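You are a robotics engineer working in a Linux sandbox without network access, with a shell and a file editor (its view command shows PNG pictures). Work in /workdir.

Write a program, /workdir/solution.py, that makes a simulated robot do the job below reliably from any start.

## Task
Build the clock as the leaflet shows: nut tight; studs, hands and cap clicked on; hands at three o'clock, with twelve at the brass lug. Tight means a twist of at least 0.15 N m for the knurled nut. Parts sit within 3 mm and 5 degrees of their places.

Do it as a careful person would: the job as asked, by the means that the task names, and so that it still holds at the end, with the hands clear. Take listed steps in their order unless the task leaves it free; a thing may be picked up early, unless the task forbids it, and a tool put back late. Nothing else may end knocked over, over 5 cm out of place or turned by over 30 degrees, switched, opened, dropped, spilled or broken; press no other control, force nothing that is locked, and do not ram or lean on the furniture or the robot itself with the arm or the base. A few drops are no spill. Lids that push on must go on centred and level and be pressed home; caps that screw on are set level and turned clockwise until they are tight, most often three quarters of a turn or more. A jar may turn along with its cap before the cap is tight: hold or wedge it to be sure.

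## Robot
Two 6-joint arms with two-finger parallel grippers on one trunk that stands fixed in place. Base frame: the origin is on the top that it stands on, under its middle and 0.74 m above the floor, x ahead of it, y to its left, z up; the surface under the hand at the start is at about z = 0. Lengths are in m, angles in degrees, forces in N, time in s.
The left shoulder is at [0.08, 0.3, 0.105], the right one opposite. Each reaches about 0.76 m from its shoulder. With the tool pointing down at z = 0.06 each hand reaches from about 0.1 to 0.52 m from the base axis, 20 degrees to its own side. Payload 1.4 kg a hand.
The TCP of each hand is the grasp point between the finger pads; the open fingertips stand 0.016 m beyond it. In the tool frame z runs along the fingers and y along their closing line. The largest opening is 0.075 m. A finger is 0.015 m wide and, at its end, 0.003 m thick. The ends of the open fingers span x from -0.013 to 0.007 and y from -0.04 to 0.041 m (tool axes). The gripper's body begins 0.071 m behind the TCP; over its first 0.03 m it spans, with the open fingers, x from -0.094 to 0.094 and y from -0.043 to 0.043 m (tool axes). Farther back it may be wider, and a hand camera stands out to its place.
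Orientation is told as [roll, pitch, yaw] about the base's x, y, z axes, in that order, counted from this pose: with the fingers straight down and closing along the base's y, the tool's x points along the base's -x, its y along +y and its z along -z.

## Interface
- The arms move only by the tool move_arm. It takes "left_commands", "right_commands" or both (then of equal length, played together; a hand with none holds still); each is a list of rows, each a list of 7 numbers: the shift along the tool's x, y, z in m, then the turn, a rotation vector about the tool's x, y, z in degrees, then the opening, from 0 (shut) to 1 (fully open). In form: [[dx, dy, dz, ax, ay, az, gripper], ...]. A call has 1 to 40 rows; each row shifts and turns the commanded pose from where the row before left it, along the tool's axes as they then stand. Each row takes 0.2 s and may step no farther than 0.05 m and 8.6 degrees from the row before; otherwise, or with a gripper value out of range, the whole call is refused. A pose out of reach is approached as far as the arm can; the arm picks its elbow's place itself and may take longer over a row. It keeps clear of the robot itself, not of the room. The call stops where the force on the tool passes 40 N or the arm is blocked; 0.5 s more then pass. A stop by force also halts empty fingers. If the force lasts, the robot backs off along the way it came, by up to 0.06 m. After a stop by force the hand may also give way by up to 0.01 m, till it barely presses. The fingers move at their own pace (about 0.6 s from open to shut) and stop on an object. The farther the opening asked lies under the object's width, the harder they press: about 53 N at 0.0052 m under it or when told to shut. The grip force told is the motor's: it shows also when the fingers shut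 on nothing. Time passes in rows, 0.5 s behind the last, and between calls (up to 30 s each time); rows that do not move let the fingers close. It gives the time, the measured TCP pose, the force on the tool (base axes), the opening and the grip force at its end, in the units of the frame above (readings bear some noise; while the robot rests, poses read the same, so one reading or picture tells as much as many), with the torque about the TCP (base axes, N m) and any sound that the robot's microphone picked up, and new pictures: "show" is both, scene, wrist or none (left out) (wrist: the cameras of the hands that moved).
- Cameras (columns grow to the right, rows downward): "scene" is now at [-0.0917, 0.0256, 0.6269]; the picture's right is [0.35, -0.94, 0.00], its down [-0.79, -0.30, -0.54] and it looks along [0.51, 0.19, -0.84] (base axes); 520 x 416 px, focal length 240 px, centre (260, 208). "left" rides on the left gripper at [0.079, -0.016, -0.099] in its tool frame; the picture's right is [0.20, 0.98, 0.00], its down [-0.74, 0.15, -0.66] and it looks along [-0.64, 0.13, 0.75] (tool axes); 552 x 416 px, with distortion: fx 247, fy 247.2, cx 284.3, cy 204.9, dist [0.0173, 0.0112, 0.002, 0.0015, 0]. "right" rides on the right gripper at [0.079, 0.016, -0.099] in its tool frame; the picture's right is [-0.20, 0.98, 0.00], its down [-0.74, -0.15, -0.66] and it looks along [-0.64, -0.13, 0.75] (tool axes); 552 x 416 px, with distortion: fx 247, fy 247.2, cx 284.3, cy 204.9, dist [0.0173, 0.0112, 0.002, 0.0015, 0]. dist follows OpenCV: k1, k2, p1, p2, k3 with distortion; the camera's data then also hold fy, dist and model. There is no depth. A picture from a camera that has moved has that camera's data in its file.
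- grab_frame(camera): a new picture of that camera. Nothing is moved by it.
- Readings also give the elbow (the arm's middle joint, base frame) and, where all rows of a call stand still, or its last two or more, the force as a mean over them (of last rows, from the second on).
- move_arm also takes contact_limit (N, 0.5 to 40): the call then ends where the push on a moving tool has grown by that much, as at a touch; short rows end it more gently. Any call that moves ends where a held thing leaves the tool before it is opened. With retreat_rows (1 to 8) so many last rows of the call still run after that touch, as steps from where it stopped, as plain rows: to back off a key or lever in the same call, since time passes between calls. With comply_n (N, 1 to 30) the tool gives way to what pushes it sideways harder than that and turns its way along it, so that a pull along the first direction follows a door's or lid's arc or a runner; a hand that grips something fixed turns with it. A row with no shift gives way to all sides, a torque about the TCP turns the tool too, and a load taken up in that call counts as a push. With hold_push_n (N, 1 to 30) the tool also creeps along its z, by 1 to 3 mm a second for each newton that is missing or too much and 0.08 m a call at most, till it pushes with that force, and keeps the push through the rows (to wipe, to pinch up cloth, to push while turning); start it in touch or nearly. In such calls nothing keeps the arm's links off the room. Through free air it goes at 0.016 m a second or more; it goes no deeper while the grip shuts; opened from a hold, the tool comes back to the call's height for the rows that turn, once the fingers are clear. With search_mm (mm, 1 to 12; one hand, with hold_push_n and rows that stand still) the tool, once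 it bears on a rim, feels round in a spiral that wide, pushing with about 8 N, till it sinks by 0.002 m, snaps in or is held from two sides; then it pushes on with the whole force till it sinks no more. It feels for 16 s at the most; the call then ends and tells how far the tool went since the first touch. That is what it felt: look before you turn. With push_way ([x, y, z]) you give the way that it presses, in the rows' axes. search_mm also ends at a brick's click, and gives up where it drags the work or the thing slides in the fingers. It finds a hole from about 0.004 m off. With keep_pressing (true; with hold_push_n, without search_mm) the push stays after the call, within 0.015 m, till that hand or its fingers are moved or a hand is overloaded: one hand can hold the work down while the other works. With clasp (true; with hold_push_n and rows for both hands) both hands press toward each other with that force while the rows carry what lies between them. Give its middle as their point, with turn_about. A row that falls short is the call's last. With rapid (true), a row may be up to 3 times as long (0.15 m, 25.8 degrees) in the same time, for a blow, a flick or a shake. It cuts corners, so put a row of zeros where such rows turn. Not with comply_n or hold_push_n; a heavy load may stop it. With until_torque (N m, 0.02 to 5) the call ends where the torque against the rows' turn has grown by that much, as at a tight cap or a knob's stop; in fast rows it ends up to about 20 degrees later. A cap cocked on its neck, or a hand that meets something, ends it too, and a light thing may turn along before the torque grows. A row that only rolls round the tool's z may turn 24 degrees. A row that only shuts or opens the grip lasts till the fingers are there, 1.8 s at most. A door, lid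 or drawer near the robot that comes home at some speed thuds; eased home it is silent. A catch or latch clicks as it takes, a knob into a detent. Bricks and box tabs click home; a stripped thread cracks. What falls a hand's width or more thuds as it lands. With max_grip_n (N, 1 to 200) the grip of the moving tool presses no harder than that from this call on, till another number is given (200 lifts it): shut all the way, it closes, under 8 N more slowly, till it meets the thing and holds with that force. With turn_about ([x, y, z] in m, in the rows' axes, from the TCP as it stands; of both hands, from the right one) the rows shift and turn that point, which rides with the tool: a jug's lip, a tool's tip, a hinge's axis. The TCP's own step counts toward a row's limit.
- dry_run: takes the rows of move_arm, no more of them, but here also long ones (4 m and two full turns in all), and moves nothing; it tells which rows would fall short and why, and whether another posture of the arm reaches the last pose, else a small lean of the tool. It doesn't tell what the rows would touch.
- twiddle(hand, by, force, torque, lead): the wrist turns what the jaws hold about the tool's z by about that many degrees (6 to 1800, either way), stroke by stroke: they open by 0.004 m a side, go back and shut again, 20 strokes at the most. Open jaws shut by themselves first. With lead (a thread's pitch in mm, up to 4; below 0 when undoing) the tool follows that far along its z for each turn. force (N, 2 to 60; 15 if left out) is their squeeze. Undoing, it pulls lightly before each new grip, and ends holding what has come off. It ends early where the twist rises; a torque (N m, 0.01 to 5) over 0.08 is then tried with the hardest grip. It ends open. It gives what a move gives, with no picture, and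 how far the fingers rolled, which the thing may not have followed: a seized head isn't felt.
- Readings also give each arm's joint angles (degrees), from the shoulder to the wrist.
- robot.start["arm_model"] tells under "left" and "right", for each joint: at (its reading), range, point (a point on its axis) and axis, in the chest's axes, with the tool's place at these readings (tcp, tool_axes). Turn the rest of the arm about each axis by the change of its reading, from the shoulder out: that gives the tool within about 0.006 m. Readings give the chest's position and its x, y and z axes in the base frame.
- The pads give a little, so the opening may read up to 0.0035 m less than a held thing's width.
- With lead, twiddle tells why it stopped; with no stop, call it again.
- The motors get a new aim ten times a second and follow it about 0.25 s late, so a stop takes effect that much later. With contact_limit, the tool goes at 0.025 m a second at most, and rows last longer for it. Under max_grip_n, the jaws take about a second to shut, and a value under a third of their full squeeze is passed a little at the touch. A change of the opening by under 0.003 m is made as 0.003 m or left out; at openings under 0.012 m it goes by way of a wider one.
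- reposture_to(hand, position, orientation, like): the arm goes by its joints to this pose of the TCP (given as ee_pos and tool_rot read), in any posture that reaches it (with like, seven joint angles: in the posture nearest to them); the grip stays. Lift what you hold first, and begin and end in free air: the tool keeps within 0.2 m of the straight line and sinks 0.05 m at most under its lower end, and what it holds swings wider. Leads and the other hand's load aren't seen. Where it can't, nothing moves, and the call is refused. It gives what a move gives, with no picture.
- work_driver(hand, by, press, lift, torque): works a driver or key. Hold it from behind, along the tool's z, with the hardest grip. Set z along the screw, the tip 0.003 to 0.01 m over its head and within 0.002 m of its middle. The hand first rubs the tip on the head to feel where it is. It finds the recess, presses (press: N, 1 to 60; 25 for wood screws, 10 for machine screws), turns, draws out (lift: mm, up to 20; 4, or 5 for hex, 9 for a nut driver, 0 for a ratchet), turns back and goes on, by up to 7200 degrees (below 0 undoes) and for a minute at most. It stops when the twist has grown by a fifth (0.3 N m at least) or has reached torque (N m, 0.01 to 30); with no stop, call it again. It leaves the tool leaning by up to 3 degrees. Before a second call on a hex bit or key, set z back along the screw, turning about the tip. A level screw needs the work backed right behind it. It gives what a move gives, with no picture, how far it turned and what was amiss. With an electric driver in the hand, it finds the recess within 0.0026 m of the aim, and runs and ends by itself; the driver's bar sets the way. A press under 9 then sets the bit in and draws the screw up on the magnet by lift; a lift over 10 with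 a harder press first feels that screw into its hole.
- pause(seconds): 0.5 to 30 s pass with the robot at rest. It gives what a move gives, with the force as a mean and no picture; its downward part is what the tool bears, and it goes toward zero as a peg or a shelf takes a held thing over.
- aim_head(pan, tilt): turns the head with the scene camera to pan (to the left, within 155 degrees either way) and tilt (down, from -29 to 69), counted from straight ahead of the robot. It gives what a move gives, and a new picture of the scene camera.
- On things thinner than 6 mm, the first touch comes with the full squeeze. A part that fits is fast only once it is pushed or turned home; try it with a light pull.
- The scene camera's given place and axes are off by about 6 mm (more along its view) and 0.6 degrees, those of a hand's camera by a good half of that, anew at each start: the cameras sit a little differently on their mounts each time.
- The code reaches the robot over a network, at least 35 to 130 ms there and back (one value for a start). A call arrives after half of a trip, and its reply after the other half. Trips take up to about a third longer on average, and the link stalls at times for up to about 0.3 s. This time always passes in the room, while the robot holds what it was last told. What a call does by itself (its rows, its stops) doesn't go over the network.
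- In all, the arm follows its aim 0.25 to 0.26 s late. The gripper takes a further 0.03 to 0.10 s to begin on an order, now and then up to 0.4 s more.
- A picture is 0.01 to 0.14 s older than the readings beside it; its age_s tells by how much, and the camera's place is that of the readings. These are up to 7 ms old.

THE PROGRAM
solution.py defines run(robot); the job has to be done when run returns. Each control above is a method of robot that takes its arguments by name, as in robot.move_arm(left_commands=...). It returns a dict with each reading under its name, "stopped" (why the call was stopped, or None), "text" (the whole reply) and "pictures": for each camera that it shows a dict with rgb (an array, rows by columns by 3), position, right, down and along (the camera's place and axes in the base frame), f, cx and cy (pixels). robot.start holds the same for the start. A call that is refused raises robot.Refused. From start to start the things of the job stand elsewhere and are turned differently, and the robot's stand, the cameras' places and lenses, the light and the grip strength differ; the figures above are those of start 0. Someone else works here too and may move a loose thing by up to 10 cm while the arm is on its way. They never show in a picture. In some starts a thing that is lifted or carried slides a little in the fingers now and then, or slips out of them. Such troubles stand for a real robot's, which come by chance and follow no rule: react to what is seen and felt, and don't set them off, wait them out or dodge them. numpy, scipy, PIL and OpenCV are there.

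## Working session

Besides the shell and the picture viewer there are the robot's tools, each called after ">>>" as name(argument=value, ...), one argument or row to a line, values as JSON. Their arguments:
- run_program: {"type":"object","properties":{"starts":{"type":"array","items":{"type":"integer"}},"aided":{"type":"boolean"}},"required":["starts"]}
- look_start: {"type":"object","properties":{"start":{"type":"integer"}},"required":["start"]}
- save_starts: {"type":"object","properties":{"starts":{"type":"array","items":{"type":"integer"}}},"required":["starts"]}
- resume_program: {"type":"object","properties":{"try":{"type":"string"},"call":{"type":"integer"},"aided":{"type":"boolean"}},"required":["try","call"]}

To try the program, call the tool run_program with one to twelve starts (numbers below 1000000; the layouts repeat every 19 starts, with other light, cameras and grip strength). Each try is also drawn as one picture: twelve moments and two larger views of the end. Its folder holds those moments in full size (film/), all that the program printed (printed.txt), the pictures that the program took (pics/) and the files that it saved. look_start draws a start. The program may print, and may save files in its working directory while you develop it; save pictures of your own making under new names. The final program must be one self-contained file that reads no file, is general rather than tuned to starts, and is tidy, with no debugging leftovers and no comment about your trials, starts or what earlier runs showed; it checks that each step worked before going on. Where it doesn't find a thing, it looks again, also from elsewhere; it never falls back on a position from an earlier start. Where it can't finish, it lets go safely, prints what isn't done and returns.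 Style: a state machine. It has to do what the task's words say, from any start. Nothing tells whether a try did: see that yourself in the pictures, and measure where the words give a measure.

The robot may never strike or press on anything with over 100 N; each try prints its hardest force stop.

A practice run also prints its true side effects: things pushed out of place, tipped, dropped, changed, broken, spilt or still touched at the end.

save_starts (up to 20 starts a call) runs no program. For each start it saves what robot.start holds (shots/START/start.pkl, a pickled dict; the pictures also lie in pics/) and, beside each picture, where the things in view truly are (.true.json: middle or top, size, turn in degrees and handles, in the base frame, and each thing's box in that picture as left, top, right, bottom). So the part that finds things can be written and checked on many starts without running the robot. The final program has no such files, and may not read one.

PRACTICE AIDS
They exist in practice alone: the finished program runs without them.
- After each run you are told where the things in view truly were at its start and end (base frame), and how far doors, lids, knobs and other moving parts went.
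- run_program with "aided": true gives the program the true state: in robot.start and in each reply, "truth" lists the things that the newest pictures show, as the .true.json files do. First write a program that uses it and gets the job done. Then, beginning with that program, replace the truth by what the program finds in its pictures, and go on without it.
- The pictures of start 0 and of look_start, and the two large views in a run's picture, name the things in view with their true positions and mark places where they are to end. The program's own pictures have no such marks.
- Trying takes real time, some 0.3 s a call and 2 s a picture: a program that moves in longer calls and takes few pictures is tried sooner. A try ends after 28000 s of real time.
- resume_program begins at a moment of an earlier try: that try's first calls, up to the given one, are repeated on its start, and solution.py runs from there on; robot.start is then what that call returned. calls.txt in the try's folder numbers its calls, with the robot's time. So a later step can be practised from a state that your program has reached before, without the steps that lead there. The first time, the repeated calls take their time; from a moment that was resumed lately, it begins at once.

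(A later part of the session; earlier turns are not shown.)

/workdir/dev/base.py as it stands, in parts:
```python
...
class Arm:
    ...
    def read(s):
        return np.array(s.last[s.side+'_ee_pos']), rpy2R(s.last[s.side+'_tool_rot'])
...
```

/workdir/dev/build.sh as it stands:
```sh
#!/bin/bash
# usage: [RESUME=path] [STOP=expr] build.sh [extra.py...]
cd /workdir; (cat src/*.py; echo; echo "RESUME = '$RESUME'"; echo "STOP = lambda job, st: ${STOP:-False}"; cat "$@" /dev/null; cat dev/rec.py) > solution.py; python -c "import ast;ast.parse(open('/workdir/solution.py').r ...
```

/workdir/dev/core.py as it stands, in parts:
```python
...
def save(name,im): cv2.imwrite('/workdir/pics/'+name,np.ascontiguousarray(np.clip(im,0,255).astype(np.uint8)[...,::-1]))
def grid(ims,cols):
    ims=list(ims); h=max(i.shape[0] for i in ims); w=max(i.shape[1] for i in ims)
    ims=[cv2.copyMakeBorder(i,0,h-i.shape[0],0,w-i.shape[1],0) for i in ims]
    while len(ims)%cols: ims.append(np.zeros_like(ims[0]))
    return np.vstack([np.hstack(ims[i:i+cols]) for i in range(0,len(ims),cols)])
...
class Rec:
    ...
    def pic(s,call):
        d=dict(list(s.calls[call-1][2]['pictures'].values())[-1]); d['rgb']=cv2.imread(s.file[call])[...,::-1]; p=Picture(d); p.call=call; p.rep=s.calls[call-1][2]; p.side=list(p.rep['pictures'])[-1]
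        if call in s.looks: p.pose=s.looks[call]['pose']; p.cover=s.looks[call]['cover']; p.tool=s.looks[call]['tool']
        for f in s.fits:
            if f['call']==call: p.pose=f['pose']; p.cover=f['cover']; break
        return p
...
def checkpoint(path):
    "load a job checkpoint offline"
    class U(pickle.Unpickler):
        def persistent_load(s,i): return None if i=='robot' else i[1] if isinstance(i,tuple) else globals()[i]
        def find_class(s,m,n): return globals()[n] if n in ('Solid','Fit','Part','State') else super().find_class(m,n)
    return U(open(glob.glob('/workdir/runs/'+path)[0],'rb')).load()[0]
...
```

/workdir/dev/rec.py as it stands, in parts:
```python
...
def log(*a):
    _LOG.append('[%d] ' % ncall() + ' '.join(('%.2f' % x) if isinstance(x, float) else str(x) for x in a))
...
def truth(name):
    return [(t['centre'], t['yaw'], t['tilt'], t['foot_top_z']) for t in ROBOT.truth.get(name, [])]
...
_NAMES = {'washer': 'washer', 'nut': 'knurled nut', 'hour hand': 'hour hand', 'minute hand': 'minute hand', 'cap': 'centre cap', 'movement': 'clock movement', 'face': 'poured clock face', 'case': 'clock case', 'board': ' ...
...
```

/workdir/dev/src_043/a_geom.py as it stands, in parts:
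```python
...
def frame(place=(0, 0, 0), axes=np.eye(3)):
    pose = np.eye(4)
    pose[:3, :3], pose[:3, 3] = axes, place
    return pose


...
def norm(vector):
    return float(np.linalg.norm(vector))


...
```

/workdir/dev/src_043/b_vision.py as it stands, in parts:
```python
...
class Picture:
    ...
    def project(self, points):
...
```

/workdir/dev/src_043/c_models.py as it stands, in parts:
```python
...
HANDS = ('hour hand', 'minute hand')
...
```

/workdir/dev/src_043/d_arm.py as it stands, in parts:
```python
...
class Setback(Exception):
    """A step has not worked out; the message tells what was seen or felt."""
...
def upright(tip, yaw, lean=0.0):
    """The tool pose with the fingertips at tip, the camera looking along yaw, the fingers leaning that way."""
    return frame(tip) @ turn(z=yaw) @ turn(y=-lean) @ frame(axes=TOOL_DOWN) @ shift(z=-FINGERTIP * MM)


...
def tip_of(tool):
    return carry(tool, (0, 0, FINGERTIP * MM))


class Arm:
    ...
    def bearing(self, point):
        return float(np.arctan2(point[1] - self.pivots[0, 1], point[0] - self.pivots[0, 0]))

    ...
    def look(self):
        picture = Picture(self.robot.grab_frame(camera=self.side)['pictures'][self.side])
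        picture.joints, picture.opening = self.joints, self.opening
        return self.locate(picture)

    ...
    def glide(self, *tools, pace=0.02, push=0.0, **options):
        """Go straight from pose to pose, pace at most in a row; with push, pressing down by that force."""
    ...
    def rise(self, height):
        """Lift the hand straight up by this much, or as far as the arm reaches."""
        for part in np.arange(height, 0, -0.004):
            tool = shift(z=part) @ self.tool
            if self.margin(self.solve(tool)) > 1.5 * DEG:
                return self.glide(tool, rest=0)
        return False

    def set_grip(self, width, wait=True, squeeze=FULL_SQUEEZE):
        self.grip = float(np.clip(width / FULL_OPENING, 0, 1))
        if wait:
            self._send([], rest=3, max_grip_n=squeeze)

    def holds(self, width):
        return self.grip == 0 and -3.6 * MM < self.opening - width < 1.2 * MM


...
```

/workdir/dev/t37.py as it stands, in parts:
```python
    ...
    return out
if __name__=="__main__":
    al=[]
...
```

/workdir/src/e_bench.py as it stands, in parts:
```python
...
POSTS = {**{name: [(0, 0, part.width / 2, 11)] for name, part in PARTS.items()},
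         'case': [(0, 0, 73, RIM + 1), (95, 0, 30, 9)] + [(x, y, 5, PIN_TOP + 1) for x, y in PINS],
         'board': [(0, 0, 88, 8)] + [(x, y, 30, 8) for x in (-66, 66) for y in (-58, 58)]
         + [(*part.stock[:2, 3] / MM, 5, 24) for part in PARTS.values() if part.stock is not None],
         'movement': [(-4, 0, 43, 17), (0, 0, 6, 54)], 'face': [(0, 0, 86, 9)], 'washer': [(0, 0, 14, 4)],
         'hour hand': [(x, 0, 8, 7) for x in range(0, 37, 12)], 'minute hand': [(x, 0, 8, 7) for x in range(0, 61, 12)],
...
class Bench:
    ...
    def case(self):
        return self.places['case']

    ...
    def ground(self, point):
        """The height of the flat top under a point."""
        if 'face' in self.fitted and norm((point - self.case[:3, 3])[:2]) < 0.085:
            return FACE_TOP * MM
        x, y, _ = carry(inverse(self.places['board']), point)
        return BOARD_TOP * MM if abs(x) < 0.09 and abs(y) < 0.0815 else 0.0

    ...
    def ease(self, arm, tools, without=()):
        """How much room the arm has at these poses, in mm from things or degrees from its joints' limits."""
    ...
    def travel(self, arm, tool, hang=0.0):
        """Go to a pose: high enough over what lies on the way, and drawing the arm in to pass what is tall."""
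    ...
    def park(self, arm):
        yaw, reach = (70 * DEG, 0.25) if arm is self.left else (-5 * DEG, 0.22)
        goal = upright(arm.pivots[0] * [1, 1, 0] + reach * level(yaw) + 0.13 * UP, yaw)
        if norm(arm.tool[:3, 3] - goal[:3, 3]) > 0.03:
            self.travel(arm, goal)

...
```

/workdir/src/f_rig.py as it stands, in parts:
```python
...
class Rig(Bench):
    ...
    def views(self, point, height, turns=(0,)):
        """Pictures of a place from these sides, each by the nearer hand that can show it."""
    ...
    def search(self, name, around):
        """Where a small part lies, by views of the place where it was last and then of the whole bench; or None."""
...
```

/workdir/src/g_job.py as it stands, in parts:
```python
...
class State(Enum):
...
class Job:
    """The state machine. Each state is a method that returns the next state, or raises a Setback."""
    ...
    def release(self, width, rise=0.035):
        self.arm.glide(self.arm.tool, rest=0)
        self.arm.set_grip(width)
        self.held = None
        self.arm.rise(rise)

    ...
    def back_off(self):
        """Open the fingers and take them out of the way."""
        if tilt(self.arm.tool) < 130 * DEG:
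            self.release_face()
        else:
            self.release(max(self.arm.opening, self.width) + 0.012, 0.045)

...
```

```bash
cd /workdir; grep -e SETBACK -e TRUTH -e "find mov" -e "] movement" -e ===== -e inspect -e leant -e Trace runs/045_start78/log.txt | cut -c1-150; awk '{n=$1; gsub(/[\[\]]/,"",n); if (n+0>=94 && n+0<=99) print}' runs/045_start80/log.txt | cut -c1-160
```

```text
[0] ===== SURVEY None t=0
[3] ===== CALIBRATE None t=7
[25] ===== CHOOSE None t=74
[25] ===== FIND movement t=74
[28] movement 0.91 0.96 [464.6 -94.9  -4.2] [ -0.8  -0.3 -78.5]
[28] find movement 0.91 [463.9 -95.2  -1.6] [  0.    0.  -78.5] T<[462. -90.  27.] -168.0 0 [ 0. 53.]>
[28] ===== PICK movement t=84
[44] ===== HAND_OVER movement t=102
[51] ===== PICK movement t=115
[70] ===== SET_ON movement t=144
[71] SETBACK movement the left hand was stopped in row 6 (left hand): the held thing left the tool
[71] ===== RECOVER movement t=146
[72] TRUTH movement [([0.148, 0.127, 0.027], -113.0, 0, [0.0, 0.053])]
[77] ===== FIND movement t=155
[79] movement 0.93 0.89 [151.7 125.8  -0.4] [  0.6   1.  -22.7]
[79] find movement 0.93 [151.9 125.6  -0.4] [  0.    0.  -22.7] T<[148. 127.  27.] -113.0 0 [ 0. 53.]>
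[79] ===== PICK movement t=163
[96] ===== SET_ON movement t=182
[109] ===== LET_GO movement t=198
[113] ===== INSPECT movement t=203
[115] inspect movement 0.88 0.73 [ 0.58 -0.18 -0.1  -0.01  0.03 -0.33] T<[333. 150.  37.] -90.0 0 [10. 63.]>
[115] ===== CHOOSE movement t=204
[115] ===== FIND face t=204
[94] see movement 0.78 373 [0.39 0.57 0.3  0.02 0.01 0.22] T<[332. 151.  42.] -85.0 9 [10. 73.]>
[95] grip left tip [338.1 155.   34.9] F [0.6, 0.0, 1.2] T [0.01, -0.01, 0.04] open 8.6 19.90
[96] grip left tip [338.1 155.   34.9] F [-0.8, 0.1, 0.6] T [0.01, -0.03, 0.0] open 8.6 19.10
[97] see movement 0.79 294 [ 0.17  0.34  0.36 -0.    0.02 -0.63] T<[332. 151.  42.] -86.0 9 [10. 73.]>
[97] held [ 0.2  0.4 35.7] [179.8  -0.  150.9]
[98] ===== HAND_OVER movement t=180
[98] travel left via 0 room 0.00 height 78.49
[99]   ~ move_arm stopped in row 11 (left hand): the held thing left the tool; the commanded pose is now the measured one
[99] SETBACK movement the left hand was stopped in row 11 (left hand): the held thing left the tool
[99] ===== RECOVER movement t=182
[99] recover left tip [178.1 119.   81.4] F [0.5, -0.7, 0.7] T [0.02, -0.02, -0.04] open 0.0 43.40
```

```bash
cd /workdir; cat > dev/t42.py <<'EOF'
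import glob,re,collections,numpy as np
rows=[];grips=collections.defaultdict(list); car=collections.Counter(); slips=collections.Counter()
for d in sorted(glob.glob('/workdir/runs/03[2478]_*')+glob.glob('/workdir/runs/04[1345]_*')):
    L=open(d+'/log.txt').read().split('\n'); name=None; first=False; g=[]; st=''
    for i,l in enumerate(L):
        m=re.search(r'===== (\w+) (.*) t=',l)
        if m: st,name=m.groups(); first=st=='SET_ON'; name=name.split(' at')[0]
        if m and st in('SET_ON','HAND_OVER','LAY_FACE'): car[name,st]+=1
        m=re.search(r'\] grip \w+ tip.* open (\S+) (\S+)',l)
        if m: g.append(float(m.group(2)))
        if '] held [' in l and len(g)>=2: grips[name].append(g[-1])
        m=re.search(r'in hand (\S+) (\S+) (\d+) \[(.*?)\]',l)
        if m:
            v=np.array(m.group(4).split(),float); q0,q1=float(m.group(1)),float(m.group(2))
            if 'SLID' in L[i+1]: rows.append((d[-11:],name,st,'first' if first else 'later',q0,q1,v.round(1).tolist()))
            first=False
        if 'SETBACK' in l and 'left the tool' in l: slips[name,st]+=1; print('OUT',d[-11:],name,st,'grip',g[-1:],l[-60:-30])
for r in rows: print(*r)
for k in sorted(car): print(k,car[k],slips[k])
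for k,v in grips.items(): print(k,len(v),np.percentile(v,[0,2,10,50,100]).round())
EOF
python dev/t42.py
```

```text
OUT 032_start35 movement SET_ON grip [52.0]  stopped in row 34 (left hand)
OUT 034_start20 movement SET_ON grip [60.0] s stopped in row 9 (left hand)
OUT 034_start20 washer SET_ON grip [59.3] s stopped in row 1 (left hand)
OUT 037_start46 washer RECOVER grip [54.4] s stopped in row 1 (left hand)
OUT 037_start47 movement SET_ON grip [49.9] s stopped in row 4 (left hand)
OUT 037_start47 minute hand SET_ON grip [50.4] s stopped in row 6 (left hand)
OUT 038_start52 stud SET_ON grip [44.9] s stopped in row 6 (left hand)
OUT 041_start55 movement SET_ON grip [57.3]  stopped in row 10 (left hand)
OUT 041_start60 nut SET_ON grip [55.2]  stopped in row 12 (left hand)
OUT 043_start71 movement SET_ON grip [46.4] s stopped in row 1 (left hand)
OUT 043_start74 minute hand SET_ON grip [54.3] s stopped in row 5 (left hand)
OUT 043_start77 minute hand SET_ON grip [54.8] s stopped in row 5 (left hand)
OUT 043_start79 minute hand PICK grip [52.8]  stopped in row 3 (right hand)
OUT 045_start78 movement SET_ON grip [47.2] s stopped in row 6 (left hand)
OUT 045_start80 movement HAND_OVER grip [19.1]  stopped in row 11 (left hand)
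032_start19 movement SET_ON first 0.77 0.94 [-0.5, -0.0, 1.7, 0.4, 0.3, 0.1]
032_start19 nut SET_ON first 0.66 0.84 [-1.3, -0.1, 1.0, 0.0, 1.0, 0.0]
032_start20 movement SET_ON first 0.77 0.93 [-0.5, -0.0, 1.6, 0.6, 0.1, 0.2]
032_start20 movement SET_ON later 0.17 0.84 [0.8, -0.1, 5.0, -0.0, 0.7, 0.3]
032_start22 movement SET_ON first 0.21 0.93 [-0.0, -0.0, 5.1, 0.3, -3.9, -0.1]
032_start22 washer SET_ON first 0.44 0.81 [-0.2, -0.0, 0.9, 0.0, -6.2, -0.0]
032_start23 nut SET_ON first 0.71 0.92 [-0.8, -0.4, 1.6, 0.0, -0.6, 0.0]
032_start23 stud SET_ON later 0.83 0.99 [2.0, 0.2, 0.9, -0.0, -5.5, -0.0]
032_start23 hour hand SET_ON first 0.81 0.97 [-0.5, 0.2, 0.9, -0.0, -0.2, 0.1]
032_start23 cap SET_ON first 0.21 0.74 [-0.9, -0.1, -0.0, 0.0, -0.6, -0.0]
032_start23 cap SET_ON later 0.82 1.0 [0.2, -0.1, -0.3, 0.0, 0.2, 0.0]
032_start24 cap SET_ON later 0.58 0.92 [0.6, -0.2, -1.8, 0.0, 0.5, 0.0]
032_start25 nut SET_ON later 0.53 0.68 [-0.8, -0.3, 1.4, 0.0, 0.6, 0.1]
032_start26 washer SET_ON later 0.43 0.7 [0.9, -0.2, -1.2, -0.0, -4.9, 0.0]
032_start26 hour hand SET_ON first 0.78 0.99 [-0.9, -0.1, 1.6, 0.0, -1.4, 0.3]
032_start30 movement SET_ON later 0.7 0.86 [-0.7, 0.1, 2.0, 0.1, 0.6, 0.0]
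032_start30 cap SET_ON first 0.26 0.83 [0.7, -0.1, 0.3, 0.0, 0.4, 0.0]
032_start36 washer SET_ON first 0.52 0.8 [-0.3, -0.1, 1.1, 0.0, -5.3, -0.0]
032_start37 movement SET_ON first 0.74 0.93 [-0.6, -0.0, 2.0, 0.6, 0.6, 0.2]
032_start37 washer SET_ON later 0.41 0.72 [-0.0, -0.1, 1.1, 0.0, -7.2, 0.0]
032_start37 stud SET_ON later 0.62 1.0 [1.3, 0.2, -2.9, -0.0, 0.6, -0.0]
034_start20 movement SET_ON later 0.71 0.88 [-0.6, -0.0, 2.1, 0.6, 0.3, 0.2]
034_start20 stud SET_ON later 0.83 1.0 [1.0, 0.0, -2.1, -0.0, 0.3, 0.0]
034_start27 washer SET_ON first 0.56 0.84 [0.5, -0.2, -0.6, 0.0, -4.1, 0.0]
034_start29 cap SET_ON first 0.18 0.66 [-0.7, -0.1, 0.2, 0.0, 6.4, 0.0]
034_start31 movement SET_ON first 0.73 0.89 [-0.6, -0.1, 1.7, 0.6, 0.5, 0.1]
034_start33 nut SET_ON first 0.71 0.87 [0.0, -0.1, -0.8, 0.0, 2.7, -0.0]
034_start33 stud SET_ON later 0.72 0.94 [-0.0, 0.0, 0.2, -0.0, 0.1, 0.0]
034_start33 stud SET_ON later 0.75 0.93 [1.0, -0.0, -2.3, -0.0, 0.3, 0.0]
034_start33 cap SET_ON first 0.5 0.67 [-1.1, -0.1, 0.1, 0.0, 6.0, 0.0]
034_start35 movement SET_ON first 0.79 0.94 [-0.5, 0.0, 1.4, 0.6, 0.3, 0.1]
034_start38 washer SET_ON later 0.49 0.66 [-0.9, 0.0, 2.3, 0.0, -4.2, 0.0]
037_start40 movement SET_ON first 0.75 0.94 [-0.7, 0.0, 2.0, 0.2, 0.5, -0.0]
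037_start40 stud SET_ON later 0.78 0.96 [0.9, 0.0, 1.8, -0.0, -6.8, 0.0]
037_start41 washer SET_ON later 0.48 0.73 [-0.6, -0.1, 1.6, 0.0, -6.0, 0.0]
037_start41 nut SET_ON first 0.7 0.87 [-0.9, -0.2, -0.4, 0.0, 3.9, 0.0]
037_start41 stud SET_ON later 0.82 1.0 [1.2, -0.2, -2.3, 0.0, 0.2, 0.0]
037_start42 movement SET_ON first 0.74 0.89 [-0.7, -0.0, 1.6, 0.5, 0.4, 0.2]
037_start42 nut SET_ON later 0.64 0.82 [-1.6, -0.2, 2.2, 0.0, 0.8, 0.0]
037_start42 stud SET_ON later 0.81 1.0 [1.4, 0.0, 1.9, 0.0, -6.1, -0.0]
037_start43 movement SET_ON first 0.76 0.92 [-0.5, -0.0, 1.5, 0.5, 0.4, 0.2]
037_start44 movement SET_ON later 0.72 0.88 [-0.6, 0.1, 1.7, 0.6, 0.5, 0.0]
037_start44 movement SET_ON first 0.76 0.91 [-0.6, -0.0, 1.8, 0.6, 0.2, 0.2]
037_start44 movement SET_ON first 0.75 0.9 [-0.6, 0.0, 2.0, 0.3, 0.3, 0.1]
037_start44 movement SET_ON first 0.71 0.91 [-0.8, 0.0, 2.2, 0.2, 0.1, 0.0]
037_start44 movement SET_ON later 0.75 0.9 [-0.6, -0.0, 1.9, 0.5, 0.2, 0.3]
037_start44 movement SET_ON first 0.71 0.9 [-0.6, -0.0, 2.2, 0.5, 0.3, 0.2]
037_start47 movement SET_ON first 0.76 0.92 [-0.6, 0.0, 2.1, 0.2, 0.7, 0.0]
037_start48 washer SET_ON later 0.34 0.74 [1.2, -0.3, -1.4, 0.0, -6.1, 0.0]
037_start48 stud SET_ON later 0.79 1.0 [0.9, 0.1, -2.1, -0.0, 0.3, -0.0]
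037_start48 stud SET_ON later 0.72 0.92 [1.3, 0.1, -0.4, -0.0, -5.9, 0.0]
037_start49 washer SET_ON first 0.67 0.83 [0.4, -0.2, -0.5, 0.0, 0.8, 0.0]
037_start49 cap SET_ON first 0.1 0.7 [0.5, -0.1, 1.1, 0.0, 0.0, 0.0]
037_start50 stud SET_ON later 0.8 1.0 [1.1, -0.1, 2.2, 0.0, -6.6, 0.0]
037_start50 hour hand SET_ON first 0.82 0.98 [-0.5, 0.1, 1.2, -0.0, -0.4, 0.2]
037_start50 cap SET_ON later 0.63 0.82 [1.3, 0.0, 0.2, -0.0, -6.1, -0.0]
038_start44 movement SET_ON later 0.74 0.89 [-0.6, 0.1, 1.8, 0.3, 0.6, -0.0]
038_start44 hour hand SET_ON first 0.8 0.99 [-0.5, 0.0, 1.2, -0.0, -1.1, 0.2]
038_start46 washer SET_ON first 0.37 0.67 [1.1, -0.2, -1.0, 0.0, -4.9, 0.0]
038_start51 movement SET_ON later 0.73 0.88 [-0.7, 0.1, 1.9, 0.3, 0.7, -0.1]
038_start51 stud SET_ON first 0.77 0.98 [-0.2, -0.0, 1.4, 0.0, -0.4, -0.0]
038_start51 stud SET_ON later 0.73 0.89 [-1.2, 0.0, -0.7, -0.0, -8.0, -0.0]
038_start51 cap SET_ON later 0.63 0.9 [-0.2, -0.1, -0.5, 0.0, -0.1, -0.0]
038_start52 movement SET_ON first 0.73 0.93 [-0.9, -0.0, 2.3, 0.6, 0.3, 0.2]
038_start52 nut SET_ON first 0.28 0.88 [-0.2, -0.4, 1.0, 0.0, 5.4, 0.0]
038_start54 movement SET_ON first 0.76 0.94 [-0.5, 0.0, 1.8, 0.6, 0.5, 0.2]
038_start54 washer SET_ON later 0.5 0.68 [1.7, -0.4, -1.8, 0.1, -0.8, 0.1]
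038_start54 nut SET_ON first 0.68 0.86 [0.0, -0.3, -0.7, 0.0, 3.6, -0.0]
038_start56 nut SET_ON first 0.61 0.81 [-0.8, -0.1, -0.1, 0.0, 6.1, -0.0]
038_start57 hour hand SET_ON first 0.74 0.95 [0.1, -0.1, -0.6, -0.0, 1.4, -0.2]
038_start58 stud SET_ON later 0.66 0.87 [-0.3, -0.2, 1.3, 0.0, -0.4, -0.0]
038_start58 stud SET_ON later 0.71 0.99 [1.7, 0.0, 1.0, -0.0, -5.5, -0.0]
038_start58 stud SET_ON later 0.7 0.91 [1.5, 0.0, 0.3, -0.0, -5.3, -0.0]
038_start58 stud SET_ON first 0.68 0.9 [0.4, 0.2, 0.4, -0.0, 0.0, 0.0]
038_start58 stud SET_ON later 0.59 0.84 [0.1, 0.1, -1.4, -0.0, 0.1, -0.0]
038_start58 stud SET_ON later 0.77 0.97 [1.2, -0.1, -1.4, 0.0, 0.5, 0.0]
038_start58 stud SET_ON later 0.78 0.98 [1.8, 0.1, -0.3, -0.0, -5.4, -0.0]
038_start59 movement SET_ON later 0.72 0.89 [-0.8, 0.0, 2.2, 0.2, 0.8, 0.0]
038_start59 nut SET_ON first 0.64 0.81 [-0.2, -0.0, -0.6, 0.0, 5.9, -0.0]
038_start59 stud SET_ON later 0.76 0.99 [1.9, 0.0, -0.6, -0.0, -5.1, -0.0]
041_start55 stud SET_ON first 0.79 1.0 [-0.7, 0.3, 2.0, -0.0, -0.0, 0.0]
041_start60 cap SET_ON later 0.01 0.75 [1.9, -0.2, 2.0, 0.0, 0.0, 0.0]
041_start61 nut SET_ON first 0.61 0.87 [-0.8, -0.3, -0.0, 0.0, -0.0, 0.0]
041_start61 hour hand SET_ON later 0.77 0.95 [1.2, -0.2, 0.3, 0.0, -3.5, -0.2]
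041_start61 cap SET_ON later 0.11 0.67 [-1.5, -0.1, -0.7, 0.0, -0.0, -0.0]
041_start62 stud SET_ON later 0.64 1.0 [1.6, 0.2, -2.9, -0.0, 0.0, -0.0]
041_start62 stud SET_ON later 0.82 1.0 [0.8, -0.0, -1.4, 0.0, 0.0, 0.0]
041_start62 cap SET_ON later 0.0 1.0 [-0.2, -0.2, -2.2, 0.0, 0.0, -0.0]
041_start64 movement SET_ON first 0.73 0.91 [-1.2, -0.1, 2.2, 0.5, 0.3, 0.2]
041_start64 stud SET_ON later 0.72 0.9 [0.7, -0.1, -0.3, 0.0, 0.0, 0.0]
041_start65 washer SET_ON first 0.49 0.7 [1.3, -0.2, -2.1, -0.0, -0.0, 0.0]
041_start66 hour hand SET_ON first 0.83 1.0 [-0.1, -0.1, -0.5, -0.0, 2.0, -0.6]
041_start66 hour hand SET_ON later 0.75 0.95 [1.5, 0.1, -0.5, -0.0, -2.9, 0.2]
041_start68 hour hand SET_ON later 0.73 0.96 [1.3, 0.1, -0.6, -0.0, -2.5, 0.1]
041_start69 cap SET_ON first 0.27 0.67 [-0.8, -0.1, -0.2, 0.0, -0.0, 0.0]
043_start72 hour hand SET_ON later 0.11 0.81 [1.4, 0.2, 0.5, 0.0, -0.3, 10.0]
043_start73 hour hand SET_ON first 0.78 0.94 [-0.6, 0.1, 1.0, -0.0, 0.2, -0.2]
043_start73 hour hand SET_ON later 0.58 0.86 [1.8, -0.1, -0.5, 0.0, -4.3, -0.2]
043_start74 movement SET_ON first 0.74 0.9 [-0.5, -0.0, 1.6, 0.7, -0.0, 0.2]
043_start74 washer SET_ON first 0.52 0.67 [1.3, -0.2, -1.9, -0.0, -0.0, 0.0]
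043_start74 stud SET_ON later 0.75 0.94 [-0.7, -0.1, 1.5, 0.0, -0.0, -0.0]
043_start76 movement SET_ON first 0.29 0.9 [0.4, 0.1, 3.6, 0.3, -3.3, 0.3]
043_start76 stud SET_ON later 0.84 1.0 [-0.6, -0.2, 1.1, 0.0, -0.0, 0.0]
043_start77 hour hand SET_ON first 0.77 0.94 [-0.2, 0.1, 1.0, -0.0, -2.2, 0.3]
043_start79 movement SET_ON first 0.74 0.92 [-0.9, 0.1, 2.5, 0.4, 0.3, -0.0]
043_start79 nut SET_ON later 0.43 0.67 [-1.5, -0.3, 1.1, 0.0, -0.0, -0.0]
043_start79 stud SET_ON later 0.83 1.0 [0.8, 0.0, -1.8, -0.0, 0.0, -0.0]
043_start79 hour hand SET_ON first 0.82 0.99 [0.3, -0.1, -0.7, -0.0, 1.4, -0.5]
043_start80 movement SET_ON later 0.67 0.85 [-0.8, 0.1, 2.2, 0.3, 0.6, 0.0]
043_start80 stud SET_ON later 0.75 0.92 [-3.0, 0.1, -2.5, -0.0, -0.0, -0.0]
043_start80 stud SET_ON later 0.59 0.81 [4.2, 0.0, 0.4, -0.0, 0.0, -0.0]
043_start81 stud SET_ON later 0.79 0.97 [1.2, 0.1, -1.8, -0.0, 0.0, -0.0]
043_start81 cap SET_ON later 0.8 1.0 [0.9, -0.1, -2.0, 0.0, 0.0, 0.0]
('cap', 'HAND_OVER') 46 0
('cap', 'SET_ON') 61 0
('face', 'LAY_FACE') 66 0
('hour hand', 'HAND_OVER') 12 0
('hour hand', 'SET_ON') 60 0
('minute hand', 'HAND_OVER') 61 0
('minute hand', 'SET_ON') 63 3
('movement', 'HAND_OVER') 105 1
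('movement', 'SET_ON') 108 6
('nut', 'HAND_OVER') 23 0
('nut', 'SET_ON') 64 1
('stud', 'HAND_OVER') 68 0
('stud', 'SET_ON') 258 1
('washer', 'HAND_OVER') 10 0
('washer', 'SET_ON') 63 1
movement 168 [ 8. 15. 20. 51. 60.]
washer 73 [47. 48. 50. 55. 60.]
nut 86 [48. 49. 50. 54. 61.]
stud 314 [44. 45. 47. 53. 60.]
hour hand 72 [46. 46. 49. 54. 60.]
minute hand 125 [45. 45. 49. 54. 61.]
cap 106 [45. 45. 47. 53. 61.]
```

```bash
cd /workdir; cp -r src dev/src_045; cat > dev/drops.py <<'EOF'

_DONE, _DROPPED, _RNG = [], set(), np.random.default_rng()
def _tname(self): return _NAMES.get(self.name, 'hour stud')
def _choose(self):
    if 'movement' not in self.rig.places: self.rig.places['movement'] = self.likely['movement'][0]
    self.name = next((n for n in ORDER if n not in _DONE), None); self.setbacks = []
    _DONE.append(self.name)
    return State.FINISH if self.name is None else State.PICK
def _dump(self):
    rig, arm = self.rig, self.arm
    p = rig.case[:3, 3] + (0, 0, 0.05)
    rig.travel(arm, upright(p, arm.bearing(p))); arm.glide(upright(p - (0, 0, 0.022), arm.bearing(p))); self.release(0.04, 0.04)
def _set_on(self):
    rig, arm = self.rig, self.arm
    if self.name in _DROPPED:
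        arm.look(); t = min(ROBOT.truth[_tname(self)], key=lambda t: norm(np.array(t['centre']) - tip_of(arm.tool)))
        log('RESULT', self.name, 'tilt', t['tilt'], 'setbacks', len(self.setbacks)); _dump(self); return State.CHOOSE
    _DROPPED.add(self.name)
    start = tip_of(arm.tool)
    for _ in range(200):
        p = np.r_[start[:2] + _RNG.uniform(-0.08, 0.08, 2), _RNG.uniform(0.05, 0.085)]
        tool = upright(p, arm.bearing(p) + _RNG.uniform(-1, 1), _RNG.uniform(0.2, 0.7) * (self.name not in HANDS) + _RNG.uniform(-.1, .1))
        if norm((p - rig.case[:3, 3])[:2]) > 0.12 and rig.ease(arm, [tool]) > 1: break
    rig.travel(arm, tool, 0.01); arm.set_grip(self.width + 0.008); ROBOT.pause(seconds=2); arm.rise(0.03); arm.set_grip(0)
    if not COLLECT: raise Setback('dropped on purpose')
    self.held = None; rig.park(arm); ROBOT.truth.pop(_tname(self), None); ROBOT.aim_head(pan=10, tilt=62)
    T = [t for t in ROBOT.truth.get(_tname(self), []) if not (abs(t['foot_top_z'][0] - .016) < .001 and t['tilt'] < 3) and all(norm(np.subtract(t['centre'], s)) > .004 for s in _SEEN)]
    if T:
        t = min(T, key=lambda t: norm(np.array(t['centre']) - p)); _SEEN.append(t['centre']); c = np.array(t['centre'])
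        rig.places['x' + self.name] = frame((*c[:2], rig.ground(c))); POSTS['x' + self.name] = [(0, 0, 8, 15)]
        for picture in rig.views(c, rig.ground(c) + 0.06, (0, 70)):
            log('LANDED|%s|%r|%r' % (self.name, t, rig.ground(c)))
    return State.CHOOSE
_SEEN = []
Job.choose, Job.set_on = _choose, _set_on
def _give_up(self):
    log('RESULT', self.name, 'FAILED', self.setbacks)
    if self.held is not None and self.arm.holds(self.width) and self.arm is self.rig.left: _dump(self)
    else: self.back_off()
    return State.CHOOSE
Job.give_up = _give_up
EOF
echo "COLLECT = True; ORDER = ['minute hand', 'hour hand', 'cap'] + list(PARTS)[2:8]" > /tmp/o.py; dev/build.sh /tmp/o.py dev/drops.py
```

```text
(no output)
```

>>> run_program(
  starts=[71,72,73,75,77,78,81,82],
  aided=true,
)

```text
start 71: the program ran to its end; ended at 898 s after 610 calls; force stops 0; side effects: none; picture: runs/046_start71/film.png
truly, at the start (base frame, m): clock movement middle [0.476, 0.007, 0.027], turned 138.0 degrees; poured clock face middle [0.328, 0.367, 0.034], turned -105.0 degrees; washer middle [0.307, 0.006, 0.018], turned -74.0 degrees; knurled nut middle [0.324, -0.052, 0.019], turned -74.0 degrees; hour hand middle [0.271, -0.012, 0.019], turned -74.0 degrees; minute hand middle [0.255, -0.103, 0.019], turned 16.0 degrees; drying puck middle [0.328, 0.367, 0.015], turned -125.0 degrees; clock case middle [0.357, 0.15, 0.021], turned -90.0 degrees; long frame rail middle [0.332, 0.505, 0.011], turned 0.0 degrees; short frame rail middle [0.332, 0.554, 0.011], turned 0.0 degrees; peg board middle [0.268, -0.068, 0.01], turned -74.0 degrees; long frame rail middle [0.332, 0.603, 0.011], turned 0.0 degrees; short frame rail middle [0.332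, 0.652, 0.011], turned 0.0 degrees; clock leaflet middle [0.666, 0.025, 0.133], turned -88.0 degrees
truly, at the end (base frame, m): clock movement middle [0.476, 0.007, 0.027], turned 138.0 degrees; poured clock face middle [0.328, 0.367, 0.034], turned -105.0 degrees; washer middle [0.275, 0.046, 0.002], turned -21.0 degrees; knurled nut middle [0.298, -0.128, 0.011], turned 20.0 degrees; hour stud middle [0.225, -0.132, 0.015], turned 43.0 degrees; hour stud middle [0.343, 0.151, 0.017], turned -142.0 degrees; hour hand middle [0.28, -0.008, 0.019], turned -75.0 degrees; minute hand middle [0.302, 0.042, 0.008], turned -178.0 degrees; centre cap middle [0.2, 0.024, 0.006], turned -25.0 degrees; long frame rail middle [0.332, 0.505, 0.011], turned 0.0 degrees; short frame rail middle [0.332, 0.554, 0.011], turned 0.0 degrees; long frame rail middle [0.332, 0.603, 0.011], turned 0.0 degrees; short frame rail middle [0.332, 0.652, 0.011], turned 0.0 degrees; peg board middle [0.275, -0.063, 0.01], turned -76.0 degrees; back board middle [0.332, 0.83, 0.016], turned -90.0 degrees; clock case middle [0.357, 0.15, 0.021], turned -90.0 degrees
Not fitted: movement, face, washer, nut, stud at 12, stud at 3, stud at 6, stud at 9, hour hand, minute hand, cap.
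What went wrong: .

start 72: the program ran to its end; ended at 634 s after 362 calls; force stops 0; side effects: none; picture: runs/046_start72/film.png
truly, at the start (base frame, m): clock movement middle [0.163, -0.226, 0.027], turned 16.0 degrees; poured clock face middle [0.283, 0.364, 0.034], turned -103.0 degrees; washer middle [0.329, -0.009, 0.018], turned -102.0 degrees; knurled nut middle [0.317, -0.068, 0.019], turned -102.0 degrees; hour stud middle [0.213, 0.021, 0.022], turned -102.0 degrees; hour stud middle [0.204, -0.022, 0.022], turned -102.0 degrees; hour stud middle [0.195, -0.065, 0.022], turned -102.0 degrees; hour stud middle [0.187, -0.108, 0.022], turned -102.0 degrees; hour hand middle [0.289, -0.008, 0.019], turned -102.0 degrees; minute hand middle [0.233, -0.081, 0.019], turned -12.0 degrees; clock case middle [0.307, 0.15, 0.021], turned -90.0 degrees; long frame rail middle [0.282, 0.505, 0.011], turned 0.0 degrees; clock leaflet middle [0.563, 0.092, 0.133], turned -81.0 degrees; short frame rail middle [0.282, 0.554, 0.011], turned 0.0 degrees; peg board middle [0.26, -0.056, 0.01], turned -102.0 degrees; long frame rail middle [0.282, 0.603, 0.011], turned 0.0 degrees
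truly, at the end (base frame, m): clock movement middle [0.162, -0.227, 0.027], turned 15.0 degrees; poured clock face middle [0.283, 0.364, 0.034], turned -103.0 degrees; washer middle [0.36, 0.018, 0.007], turned -142.0 degrees; knurled nut middle [0.288, -0.093, 0.011], turned -45.0 degrees; hour stud middle [0.138, 0.0, 0.006], turned -23.0 degrees; hour stud middle [0.125, -0.129, 0.007], turned 15.0 degrees; hour stud middle [0.245, -0.168, 0.007], turned 56.0 degrees; hour stud middle [0.158, -0.166, 0.006], turned -161.0 degrees; hour hand middle [0.319, -0.036, 0.011], turned -27.0 degrees; minute hand middle [0.11, 0.053, 0.002], turned 179.0 degrees; long frame rail middle [0.282, 0.505, 0.011], turned 0.0 degrees; short frame rail middle [0.282, 0.554, 0.011], turned 0.0 degrees; long frame rail middle [0.282, 0.603, 0.011], turned 0.0 degrees; short frame rail middle [0.282, 0.652, 0.011], turned 0.0 degrees; peg board middle [0.26, -0.056, 0.01], turned -101.0 degrees; back board middle [0.282, 0.83, 0.016], turned -90.0 degrees
Not fitted: movement, face, washer, nut, stud at 12, stud at 3, stud at 6, stud at 9, hour hand, minute hand, cap.
What went wrong: .

start 73: the program ran to its end; ended at 713 s after 410 calls; force stops 0; side effects: none; picture: runs/046_start73/film.png
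truly, at the start (base frame, m): clock movement middle [0.417, -0.027, 0.027], turned 163.0 degrees; poured clock face middle [0.372, 0.354, 0.034], turned -61.0 degrees; washer middle [0.268, -0.036, 0.018], turned -60.0 degrees; knurled nut middle [0.298, -0.088, 0.019], turned -60.0 degrees; hour stud middle [0.161, -0.09, 0.022], turned -60.0 degrees; hour stud middle [0.183, -0.128, 0.022], turned -60.0 degrees; hour stud middle [0.205, -0.166, 0.022], turned -60.0 degrees; hour stud middle [0.226, -0.205, 0.022], turned -60.0 degrees; hour hand middle [0.237, -0.062, 0.019], turned -60.0 degrees; minute hand middle [0.243, -0.153, 0.019], turned 30.0 degrees; drying puck middle [0.372, 0.354, 0.015], turned -81.0 degrees; clock case middle [0.357, 0.15, 0.021], turned -90.0 degrees; long frame rail middle [0.332, 0.505, 0.011], turned 0.0 degrees; peg board middle [0.247, -0.117, 0.01], turned -60.0 degrees; short frame rail middle [0.332, 0.554, 0.011], turned 0.0 degrees; clock leaflet middle [0.62, 0.068, 0.133], turned -92.0 degrees
truly, at the end (base frame, m): clock movement middle [0.417, -0.027, 0.027], turned 163.0 degrees; poured clock face middle [0.372, 0.354, 0.034], turned -61.0 degrees; washer middle [0.299, 0.019, 0.002], turned -16.0 degrees; knurled nut middle [0.236, -0.105, 0.011], turned -43.0 degrees; hour stud middle [0.208, -0.077, 0.015], turned -98.0 degrees; hour stud middle [0.195, -0.152, 0.015], turned 29.0 degrees; hour stud middle [0.158, -0.054, 0.006], turned -97.0 degrees; hour stud middle [0.051, -0.057, 0.006], turned 17.0 degrees; hour hand middle [0.196, -0.03, 0.008], turned -29.0 degrees; minute hand middle [0.191, 0.028, 0.002], turned -134.0 degrees; centre cap middle [0.27, 0.052, 0.006], turned -58.0 degrees; long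 frame rail middle [0.332, 0.505, 0.011], turned 0.0 degrees; short frame rail middle [0.332, 0.554, 0.011], turned 0.0 degrees; long frame rail middle [0.332, 0.603, 0.011], turned 0.0 degrees; peg board middle [0.246, -0.117, 0.01], turned -60.0 degrees; short frame rail middle [0.332, 0.652, 0.011], turned 0.0 degrees
Not fitted: movement, face, washer, nut, stud at 12, stud at 3, stud at 6, stud at 9, hour hand, minute hand, cap.
What went wrong: .

start 75: the program ran to its end; ended at 552 s after 313 calls; force stops 0; side effects: none; picture: runs/046_start75/film.png
truly, at the start (base frame, m): clock movement middle [0.394, -0.043, 0.027], turned 42.0 degrees; poured clock face middle [0.246, 0.358, 0.034], turned -64.0 degrees; washer middle [0.234, -0.012, 0.018], turned -105.0 degrees; knurled nut middle [0.218, -0.07, 0.019], turned -105.0 degrees; hour hand middle [0.194, -0.008, 0.019], turned -105.0 degrees; minute hand middle [0.133, -0.078, 0.019], turned -15.0 degrees; clock case middle [0.307, 0.15, 0.021], turned -90.0 degrees; clock leaflet middle [0.582, 0.173, 0.133], turned -94.0 degrees; long frame rail middle [0.282, 0.505, 0.011], turned 0.0 degrees; short frame rail middle [0.282, 0.554, 0.011], turned 0.0 degrees; long frame rail middle [0.282, 0.603, 0.011], turned 0.0 degrees; peg board middle [0.162, -0.054, 0.01], turned -105.0 degrees; short frame rail middle [0.282, 0.652, 0.011], turned 0.0 degrees
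truly, at the end (base frame, m): clock movement middle [0.394, -0.043, 0.027], turned 42.0 degrees; poured clock face middle [0.246, 0.358, 0.034], turned -64.0 degrees; washer middle [0.309, -0.006, 0.002], turned 170.0 degrees; knurled nut middle [0.239, -0.044, 0.011], turned -158.0 degrees; hour stud middle [0.149, -0.052, 0.014], turned -174.0 degrees; hour stud middle [0.181, -0.006, 0.014], turned -137.0 degrees; hour stud middle [0.137, -0.033, 0.014], turned -126.0 degrees; hour stud middle [0.124, -0.12, 0.015], turned -158.0 degrees; hour hand middle [0.191, -0.051, 0.01], turned -52.0 degrees; minute hand middle [0.073, 0.042, 0.002], turned 157.0 degrees; centre cap middle [0.179, -0.234, 0.006], turned -40.0 degrees; long frame rail middle [0.282, 0.505, 0.011], turned 0.0 degrees; short frame rail middle [0.282, 0.554, 0.011], turned 0.0 degrees; long frame rail middle [0.282, 0.603, 0.011], turned 0.0 degrees; short frame rail middle [0.282, 0.652, 0.011], turned 0.0 degrees; peg board middle [0.162, -0.054, 0.01], turned -105.0 degrees
Not fitted: movement, face, washer, nut, stud at 12, stud at 3, stud at 6, stud at 9, hour hand, minute hand, cap.
What went wrong: .

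start 77: the program ran to its end; ended at 645 s after 365 calls; force stops 0; side effects: none; picture: runs/046_start77/film.png
truly, at the start (base frame, m): clock movement middle [0.462, -0.032, 0.027], turned 131.0 degrees; poured clock face middle [0.325, 0.348, 0.034], turned -82.0 degrees; washer middle [0.358, 0.006, 0.018], turned -83.0 degrees; knurled nut middle [0.365, -0.054, 0.019], turned -83.0 degrees; hour hand middle [0.319, -0.006, 0.019], turned -83.0 degrees; minute hand middle [0.289, -0.093, 0.019], turned 7.0 degrees; centre cap middle [0.372, -0.113, 0.021], turned -83.0 degrees; drying puck middle [0.325, 0.348, 0.015], turned -102.0 degrees; clock case middle [0.357, 0.15, 0.021], turned -90.0 degrees; long frame rail middle [0.332, 0.505, 0.011], turned 0.0 degrees; peg board middle [0.307, -0.06, 0.01], turned -83.0 degrees; short frame rail middle [0.332, 0.554, 0.011], turned 0.0 degrees; clock leaflet middle [0.676, 0.197, 0.133], turned -91.0 degrees; long frame rail middle [0.332, 0.603, 0.011], turned 0.0 degrees; short frame rail middle [0.332, 0.652, 0.011], turned 0.0 degrees
truly, at the end (base frame, m): clock movement middle [0.462, -0.032, 0.027], turned 131.0 degrees; poured clock face middle [0.325, 0.348, 0.034], turned -82.0 degrees; washer middle [0.397, 0.017, 0.002], turned 27.0 degrees; knurled nut middle [0.471, -0.118, 0.003], turned 16.0 degrees; hour stud middle [0.189, -0.112, 0.007], turned 94.0 degrees; hour stud middle [0.131, -0.171, 0.006], turned -82.0 degrees; hour hand middle [0.442, 0.056, 0.003], turned -128.0 degrees; minute hand middle [0.166, 0.158, 0.002], turned 170.0 degrees; long frame rail middle [0.332, 0.505, 0.011], turned 0.0 degrees; short frame rail middle [0.332, 0.554, 0.011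], turned 0.0 degrees; long frame rail middle [0.332, 0.603, 0.011], turned 0.0 degrees; short frame rail middle [0.332, 0.652, 0.011], turned 0.0 degrees; peg board middle [0.307, -0.06, 0.01], turned -83.0 degrees; back board middle [0.332, 0.83, 0.016], turned -90.0 degrees; clock case middle [0.357, 0.15, 0.021], turned -90.0 degrees
Not fitted: movement, face, washer, nut, stud at 12, stud at 3, stud at 6, stud at 9, hour hand, minute hand, cap.
What went wrong: .

start 78: the program ran to its end; ended at 644 s after 364 calls; force stops 0; side effects: none; picture: runs/046_start78/film.png
truly, at the start (base frame, m): clock movement middle [0.462, -0.09, 0.027], turned -168.0 degrees; poured clock face middle [0.338, 0.364, 0.034], turned -79.0 degrees; washer middle [0.311, 0.012, 0.018], turned -97.0 degrees; knurled nut middle [0.304, -0.048, 0.019], turned -97.0 degrees; hour stud middle [0.187, -0.011, 0.022], turned -97.0 degrees; hour stud middle [0.182, -0.055, 0.022], turned -97.0 degrees; hour stud middle [0.176, -0.098, 0.022], turned -97.0 degrees; hour hand middle [0.27, 0.01, 0.019], turned -97.0 degrees; minute hand middle [0.22, -0.068, 0.019], turned -7.0 degrees; drying puck middle [0.338, 0.364, 0.015], turned -99.0 degrees; clock case middle [0.357, 0.15, 0.021], turned -90.0 degrees; clock leaflet middle [0.621, 0.205, 0.133], turned -81.0 degrees; long frame rail middle [0.332, 0.505, 0.011], turned 0.0 degrees; short frame rail middle [0.332, 0.554, 0.011], turned 0.0 degrees; peg board middle [0.245, -0.04, 0.01], turned -97.0 degrees; long frame rail middle [0.332, 0.603, 0.011], turned 0.0 degrees
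truly, at the end (base frame, m): clock movement middle [0.462, -0.09, 0.027], turned -168.0 degrees; poured clock face middle [0.338, 0.364, 0.034], turned -79.0 degrees; washer middle [0.273, 0.056, 0.006], turned -96.0 degrees; knurled nut middle [0.29, 0.003, 0.011], turned -10.0 degrees; hour stud middle [0.178, -0.074, 0.014], turned 88.0 degrees; hour stud middle [0.188, -0.028, 0.015], turned 163.0 degrees; hour stud middle [0.129, -0.114, 0.006], turned -10.0 degrees; hour hand middle [0.226, -0.011, 0.01], turned -106.0 degrees; minute hand middle [0.204, 0.041, 0.009], turned 168.0 degrees; long frame rail middle [0.332, 0.505, 0.011], turned 0.0 degrees; short frame rail middle [0.332, 0.554, 0.011], turned 0.0 degrees; long frame rail middle [0.332, 0.603, 0.011], turned 0.0 degrees; short frame rail middle [0.332, 0.652, 0.011], turned 0.0 degrees; peg board middle [0.245, -0.04, 0.01], turned -97.0 degrees; back board middle [0.332, 0.83, 0.016], turned -90.0 degrees; clock case middle [0.357, 0.15, 0.021], turned -90.0 degrees
Not fitted: movement, face, washer, nut, stud at 12, stud at 3, stud at 6, stud at 9, hour hand, minute hand, cap.
What went wrong: .

start 81: the program ran to its end; ended at 555 s after 305 calls; force stops 0; side effects: none; picture: runs/046_start81/film.png
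truly, at the start (base frame, m): clock movement middle [0.492, -0.046, 0.027], turned 103.0 degrees; poured clock face middle [0.242, 0.386, 0.034], turned -89.0 degrees; washer middle [0.312, 0.004, 0.018], turned -100.0 degrees; knurled nut middle [0.302, -0.055, 0.019], turned -100.0 degrees; hour stud middle [0.195, 0.031, 0.022], turned -100.0 degrees; hour stud middle [0.188, -0.013, 0.022], turned -100.0 degrees; hour stud middle [0.18, -0.056, 0.022], turned -100.0 degrees; hour stud middle [0.172, -0.099, 0.022], turned -100.0 degrees; hour hand middle [0.272, 0.004, 0.019], turned -100.0 degrees; minute hand middle [0.218, -0.071, 0.019], turned -10.0 degrees; clock case middle [0.357, 0.15, 0.021], turned -90.0 degrees; long frame rail middle [0.332, 0.505, 0.011], turned 0.0 degrees; clock leaflet middle [0.659, 0.202, 0.133], turned -88.0 degrees; short frame rail middle [0.332, 0.554, 0.011], turned 0.0 degrees; peg board middle [0.244, -0.045, 0.01], turned -100.0 degrees; long frame rail middle [0.332, 0.603, 0.011], turned 0.0 degrees
truly, at the end (base frame, m): 
Not fitted: movement, face, washer, nut, stud at 12, stud at 3, stud at 6, stud at 9, hour hand, minute hand, cap.
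What went wrong: .

start 82: the program ran to its end; ended at 683 s after 414 calls; force stops 0; side effects: none; picture: runs/046_start82/film.png
truly, at the start (base frame, m): clock movement middle [0.467, -0.094, 0.027], turned -7.0 degrees; poured clock face middle [0.386, 0.338, 0.034], turned -80.0 degrees; washer middle [0.274, -0.035, 0.018], turned -82.0 degrees; knurled nut middle [0.282, -0.095, 0.019], turned -82.0 degrees; hour hand middle [0.235, -0.047, 0.019], turned -82.0 degrees; minute hand middle [0.207, -0.135, 0.019], turned 8.0 degrees; drying puck middle [0.386, 0.338, 0.015], turned -100.0 degrees; clock case middle [0.357, 0.15, 0.021], turned -90.0 degrees; long frame rail middle [0.332, 0.505, 0.011], turned 0.0 degrees; short frame rail middle [0.332, 0.554, 0.011], turned 0.0 degrees; peg board middle [0.224, -0.102, 0.01], turned -82.0 degrees; clock leaflet middle [0.617, 0.073, 0.133], turned -90.0 degrees; long frame rail middle [0.332, 0.603, 0.011], turned 0.0 degrees; short frame rail middle [0.332, 0.652, 0.011], turned 0.0 degrees
truly, at the end (base frame, m): clock movement middle [0.467, -0.094, 0.027], turned -7.0 degrees; poured clock face middle [0.386, 0.338, 0.034], turned -80.0 degrees; washer middle [0.275, -0.071, 0.01], turned 134.0 degrees; knurled nut middle [0.141, 0.08, 0.011], turned -127.0 degrees; hour stud middle [0.286, 0.005, 0.007], turned -94.0 degrees; hour stud middle [0.244, 0.011, 0.007], turned -141.0 degrees; hour hand middle [0.209, -0.1, 0.01], turned -43.0 degrees; minute hand middle [0.277, 0.077, 0.002], turned -91.0 degrees; centre cap middle [0.233, 0.149, 0.006], turned -171.0 degrees; long frame rail middle [0.332, 0.505, 0.011], turned 0.0 degrees; short frame rail middle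 [0.332, 0.554, 0.011], turned 0.0 degrees; long frame rail middle [0.332, 0.603, 0.011], turned 0.0 degrees; short frame rail middle [0.332, 0.652, 0.011], turned 0.0 degrees; peg board middle [0.223, -0.102, 0.01], turned -82.0 degrees; drying puck middle [0.386, 0.338, 0.015], turned -100.0 degrees; back board middle [0.332, 0.83, 0.016], turned -90.0 degrees
Not fitted: movement, face, washer, nut, stud at 12, stud at 3, stud at 6, stud at 9, hour hand, minute hand, cap.
What went wrong: .
```

```bash
cd /workdir; cat > dev/lies.py <<'EOF'
from core import *
import re,ast
def samples(run='046'):
    S=[]
    for d in sorted(glob.glob('/workdir/runs/%s_*'%run)):
        R=Rec(os.path.basename(d)); ck=sorted(glob.glob(d+'/ck_*_CHOOSE.pkl'),key=lambda f:int(f.split('_')[-2]))[1]
        job=checkpoint(ck[len('/workdir/runs/'):])
        for l in open(d+'/log.txt'):
            if 'LANDED|' in l:
                c=int(l[1:l.index(']')]); _,name,t,g=l.strip().split('|'); t=ast.literal_eval(t)
                S.append(dict(run=d[-2:],call=c,name=name,t=t,ground=float(g),pic=R.pic(c),job=job))
    return S
def crop(s,half=0.017,size=110):
    p=s['pic']; c=np.array(s['t']['centre']); u=p.project(c); half=half*(2.4 if 'hand' in s['name'] else 1.3 if s['name'] in('washer','nut') else 1)
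    r=half*247/((c-p.pose[:3,3])@p.pose[:3,2])
    return cv2.warpAffine(np.clip(p.rgb*1.15,0,255).astype(np.uint8),np.array([[-size/2/r,0,size/2+u[0]*size/2/r],[0,-size/2/r,size/2+u[1]*size/2/r]]),(size,size),flags=cv2.INTER_CUBIC)
if __name__=='__main__':
    S=samples(); S.sort(key=lambda s:(s['name'][:4],s['t']['tilt'])); ims=[]
    for s in S:
        im=crop(s); cv2.putText(im,'%d'%s['t']['tilt'],(2,11),0,0.4,(255,255,0),1); ims.append(im)
    save('a.png',grid(ims,12)); print(len(S)); print(S[0]['t'])
EOF
cd dev; python lies.py; grep -h SETBACK ../runs/046*/log.txt | sed 's/^\[[0-9]*\] //' | sort | uniq -c
```

```text
124
{'name': 'centre cap', 'centre': [0.27, 0.052, 0.006], 'size': [0.012, 0.012, 0.01], 'yaw': -58.0, 'tilt': 88, 'foot_top_z': [-0.002, 0.014]}
      3 SETBACK hour hand the fingers did not close on the hour hand
      4 SETBACK hour hand the hour hand lies out of reach
      1 SETBACK stud at 9 the left hand was stopped in row 19 (left hand): the held thing left the tool
      1 SETBACK stud at 9 the stud at 9 is not where it lay
      4 SETBACK washer the fingers did not close on the washer
      2 SETBACK washer the left hand was stopped in row 2 (left hand): the held thing left the tool
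```

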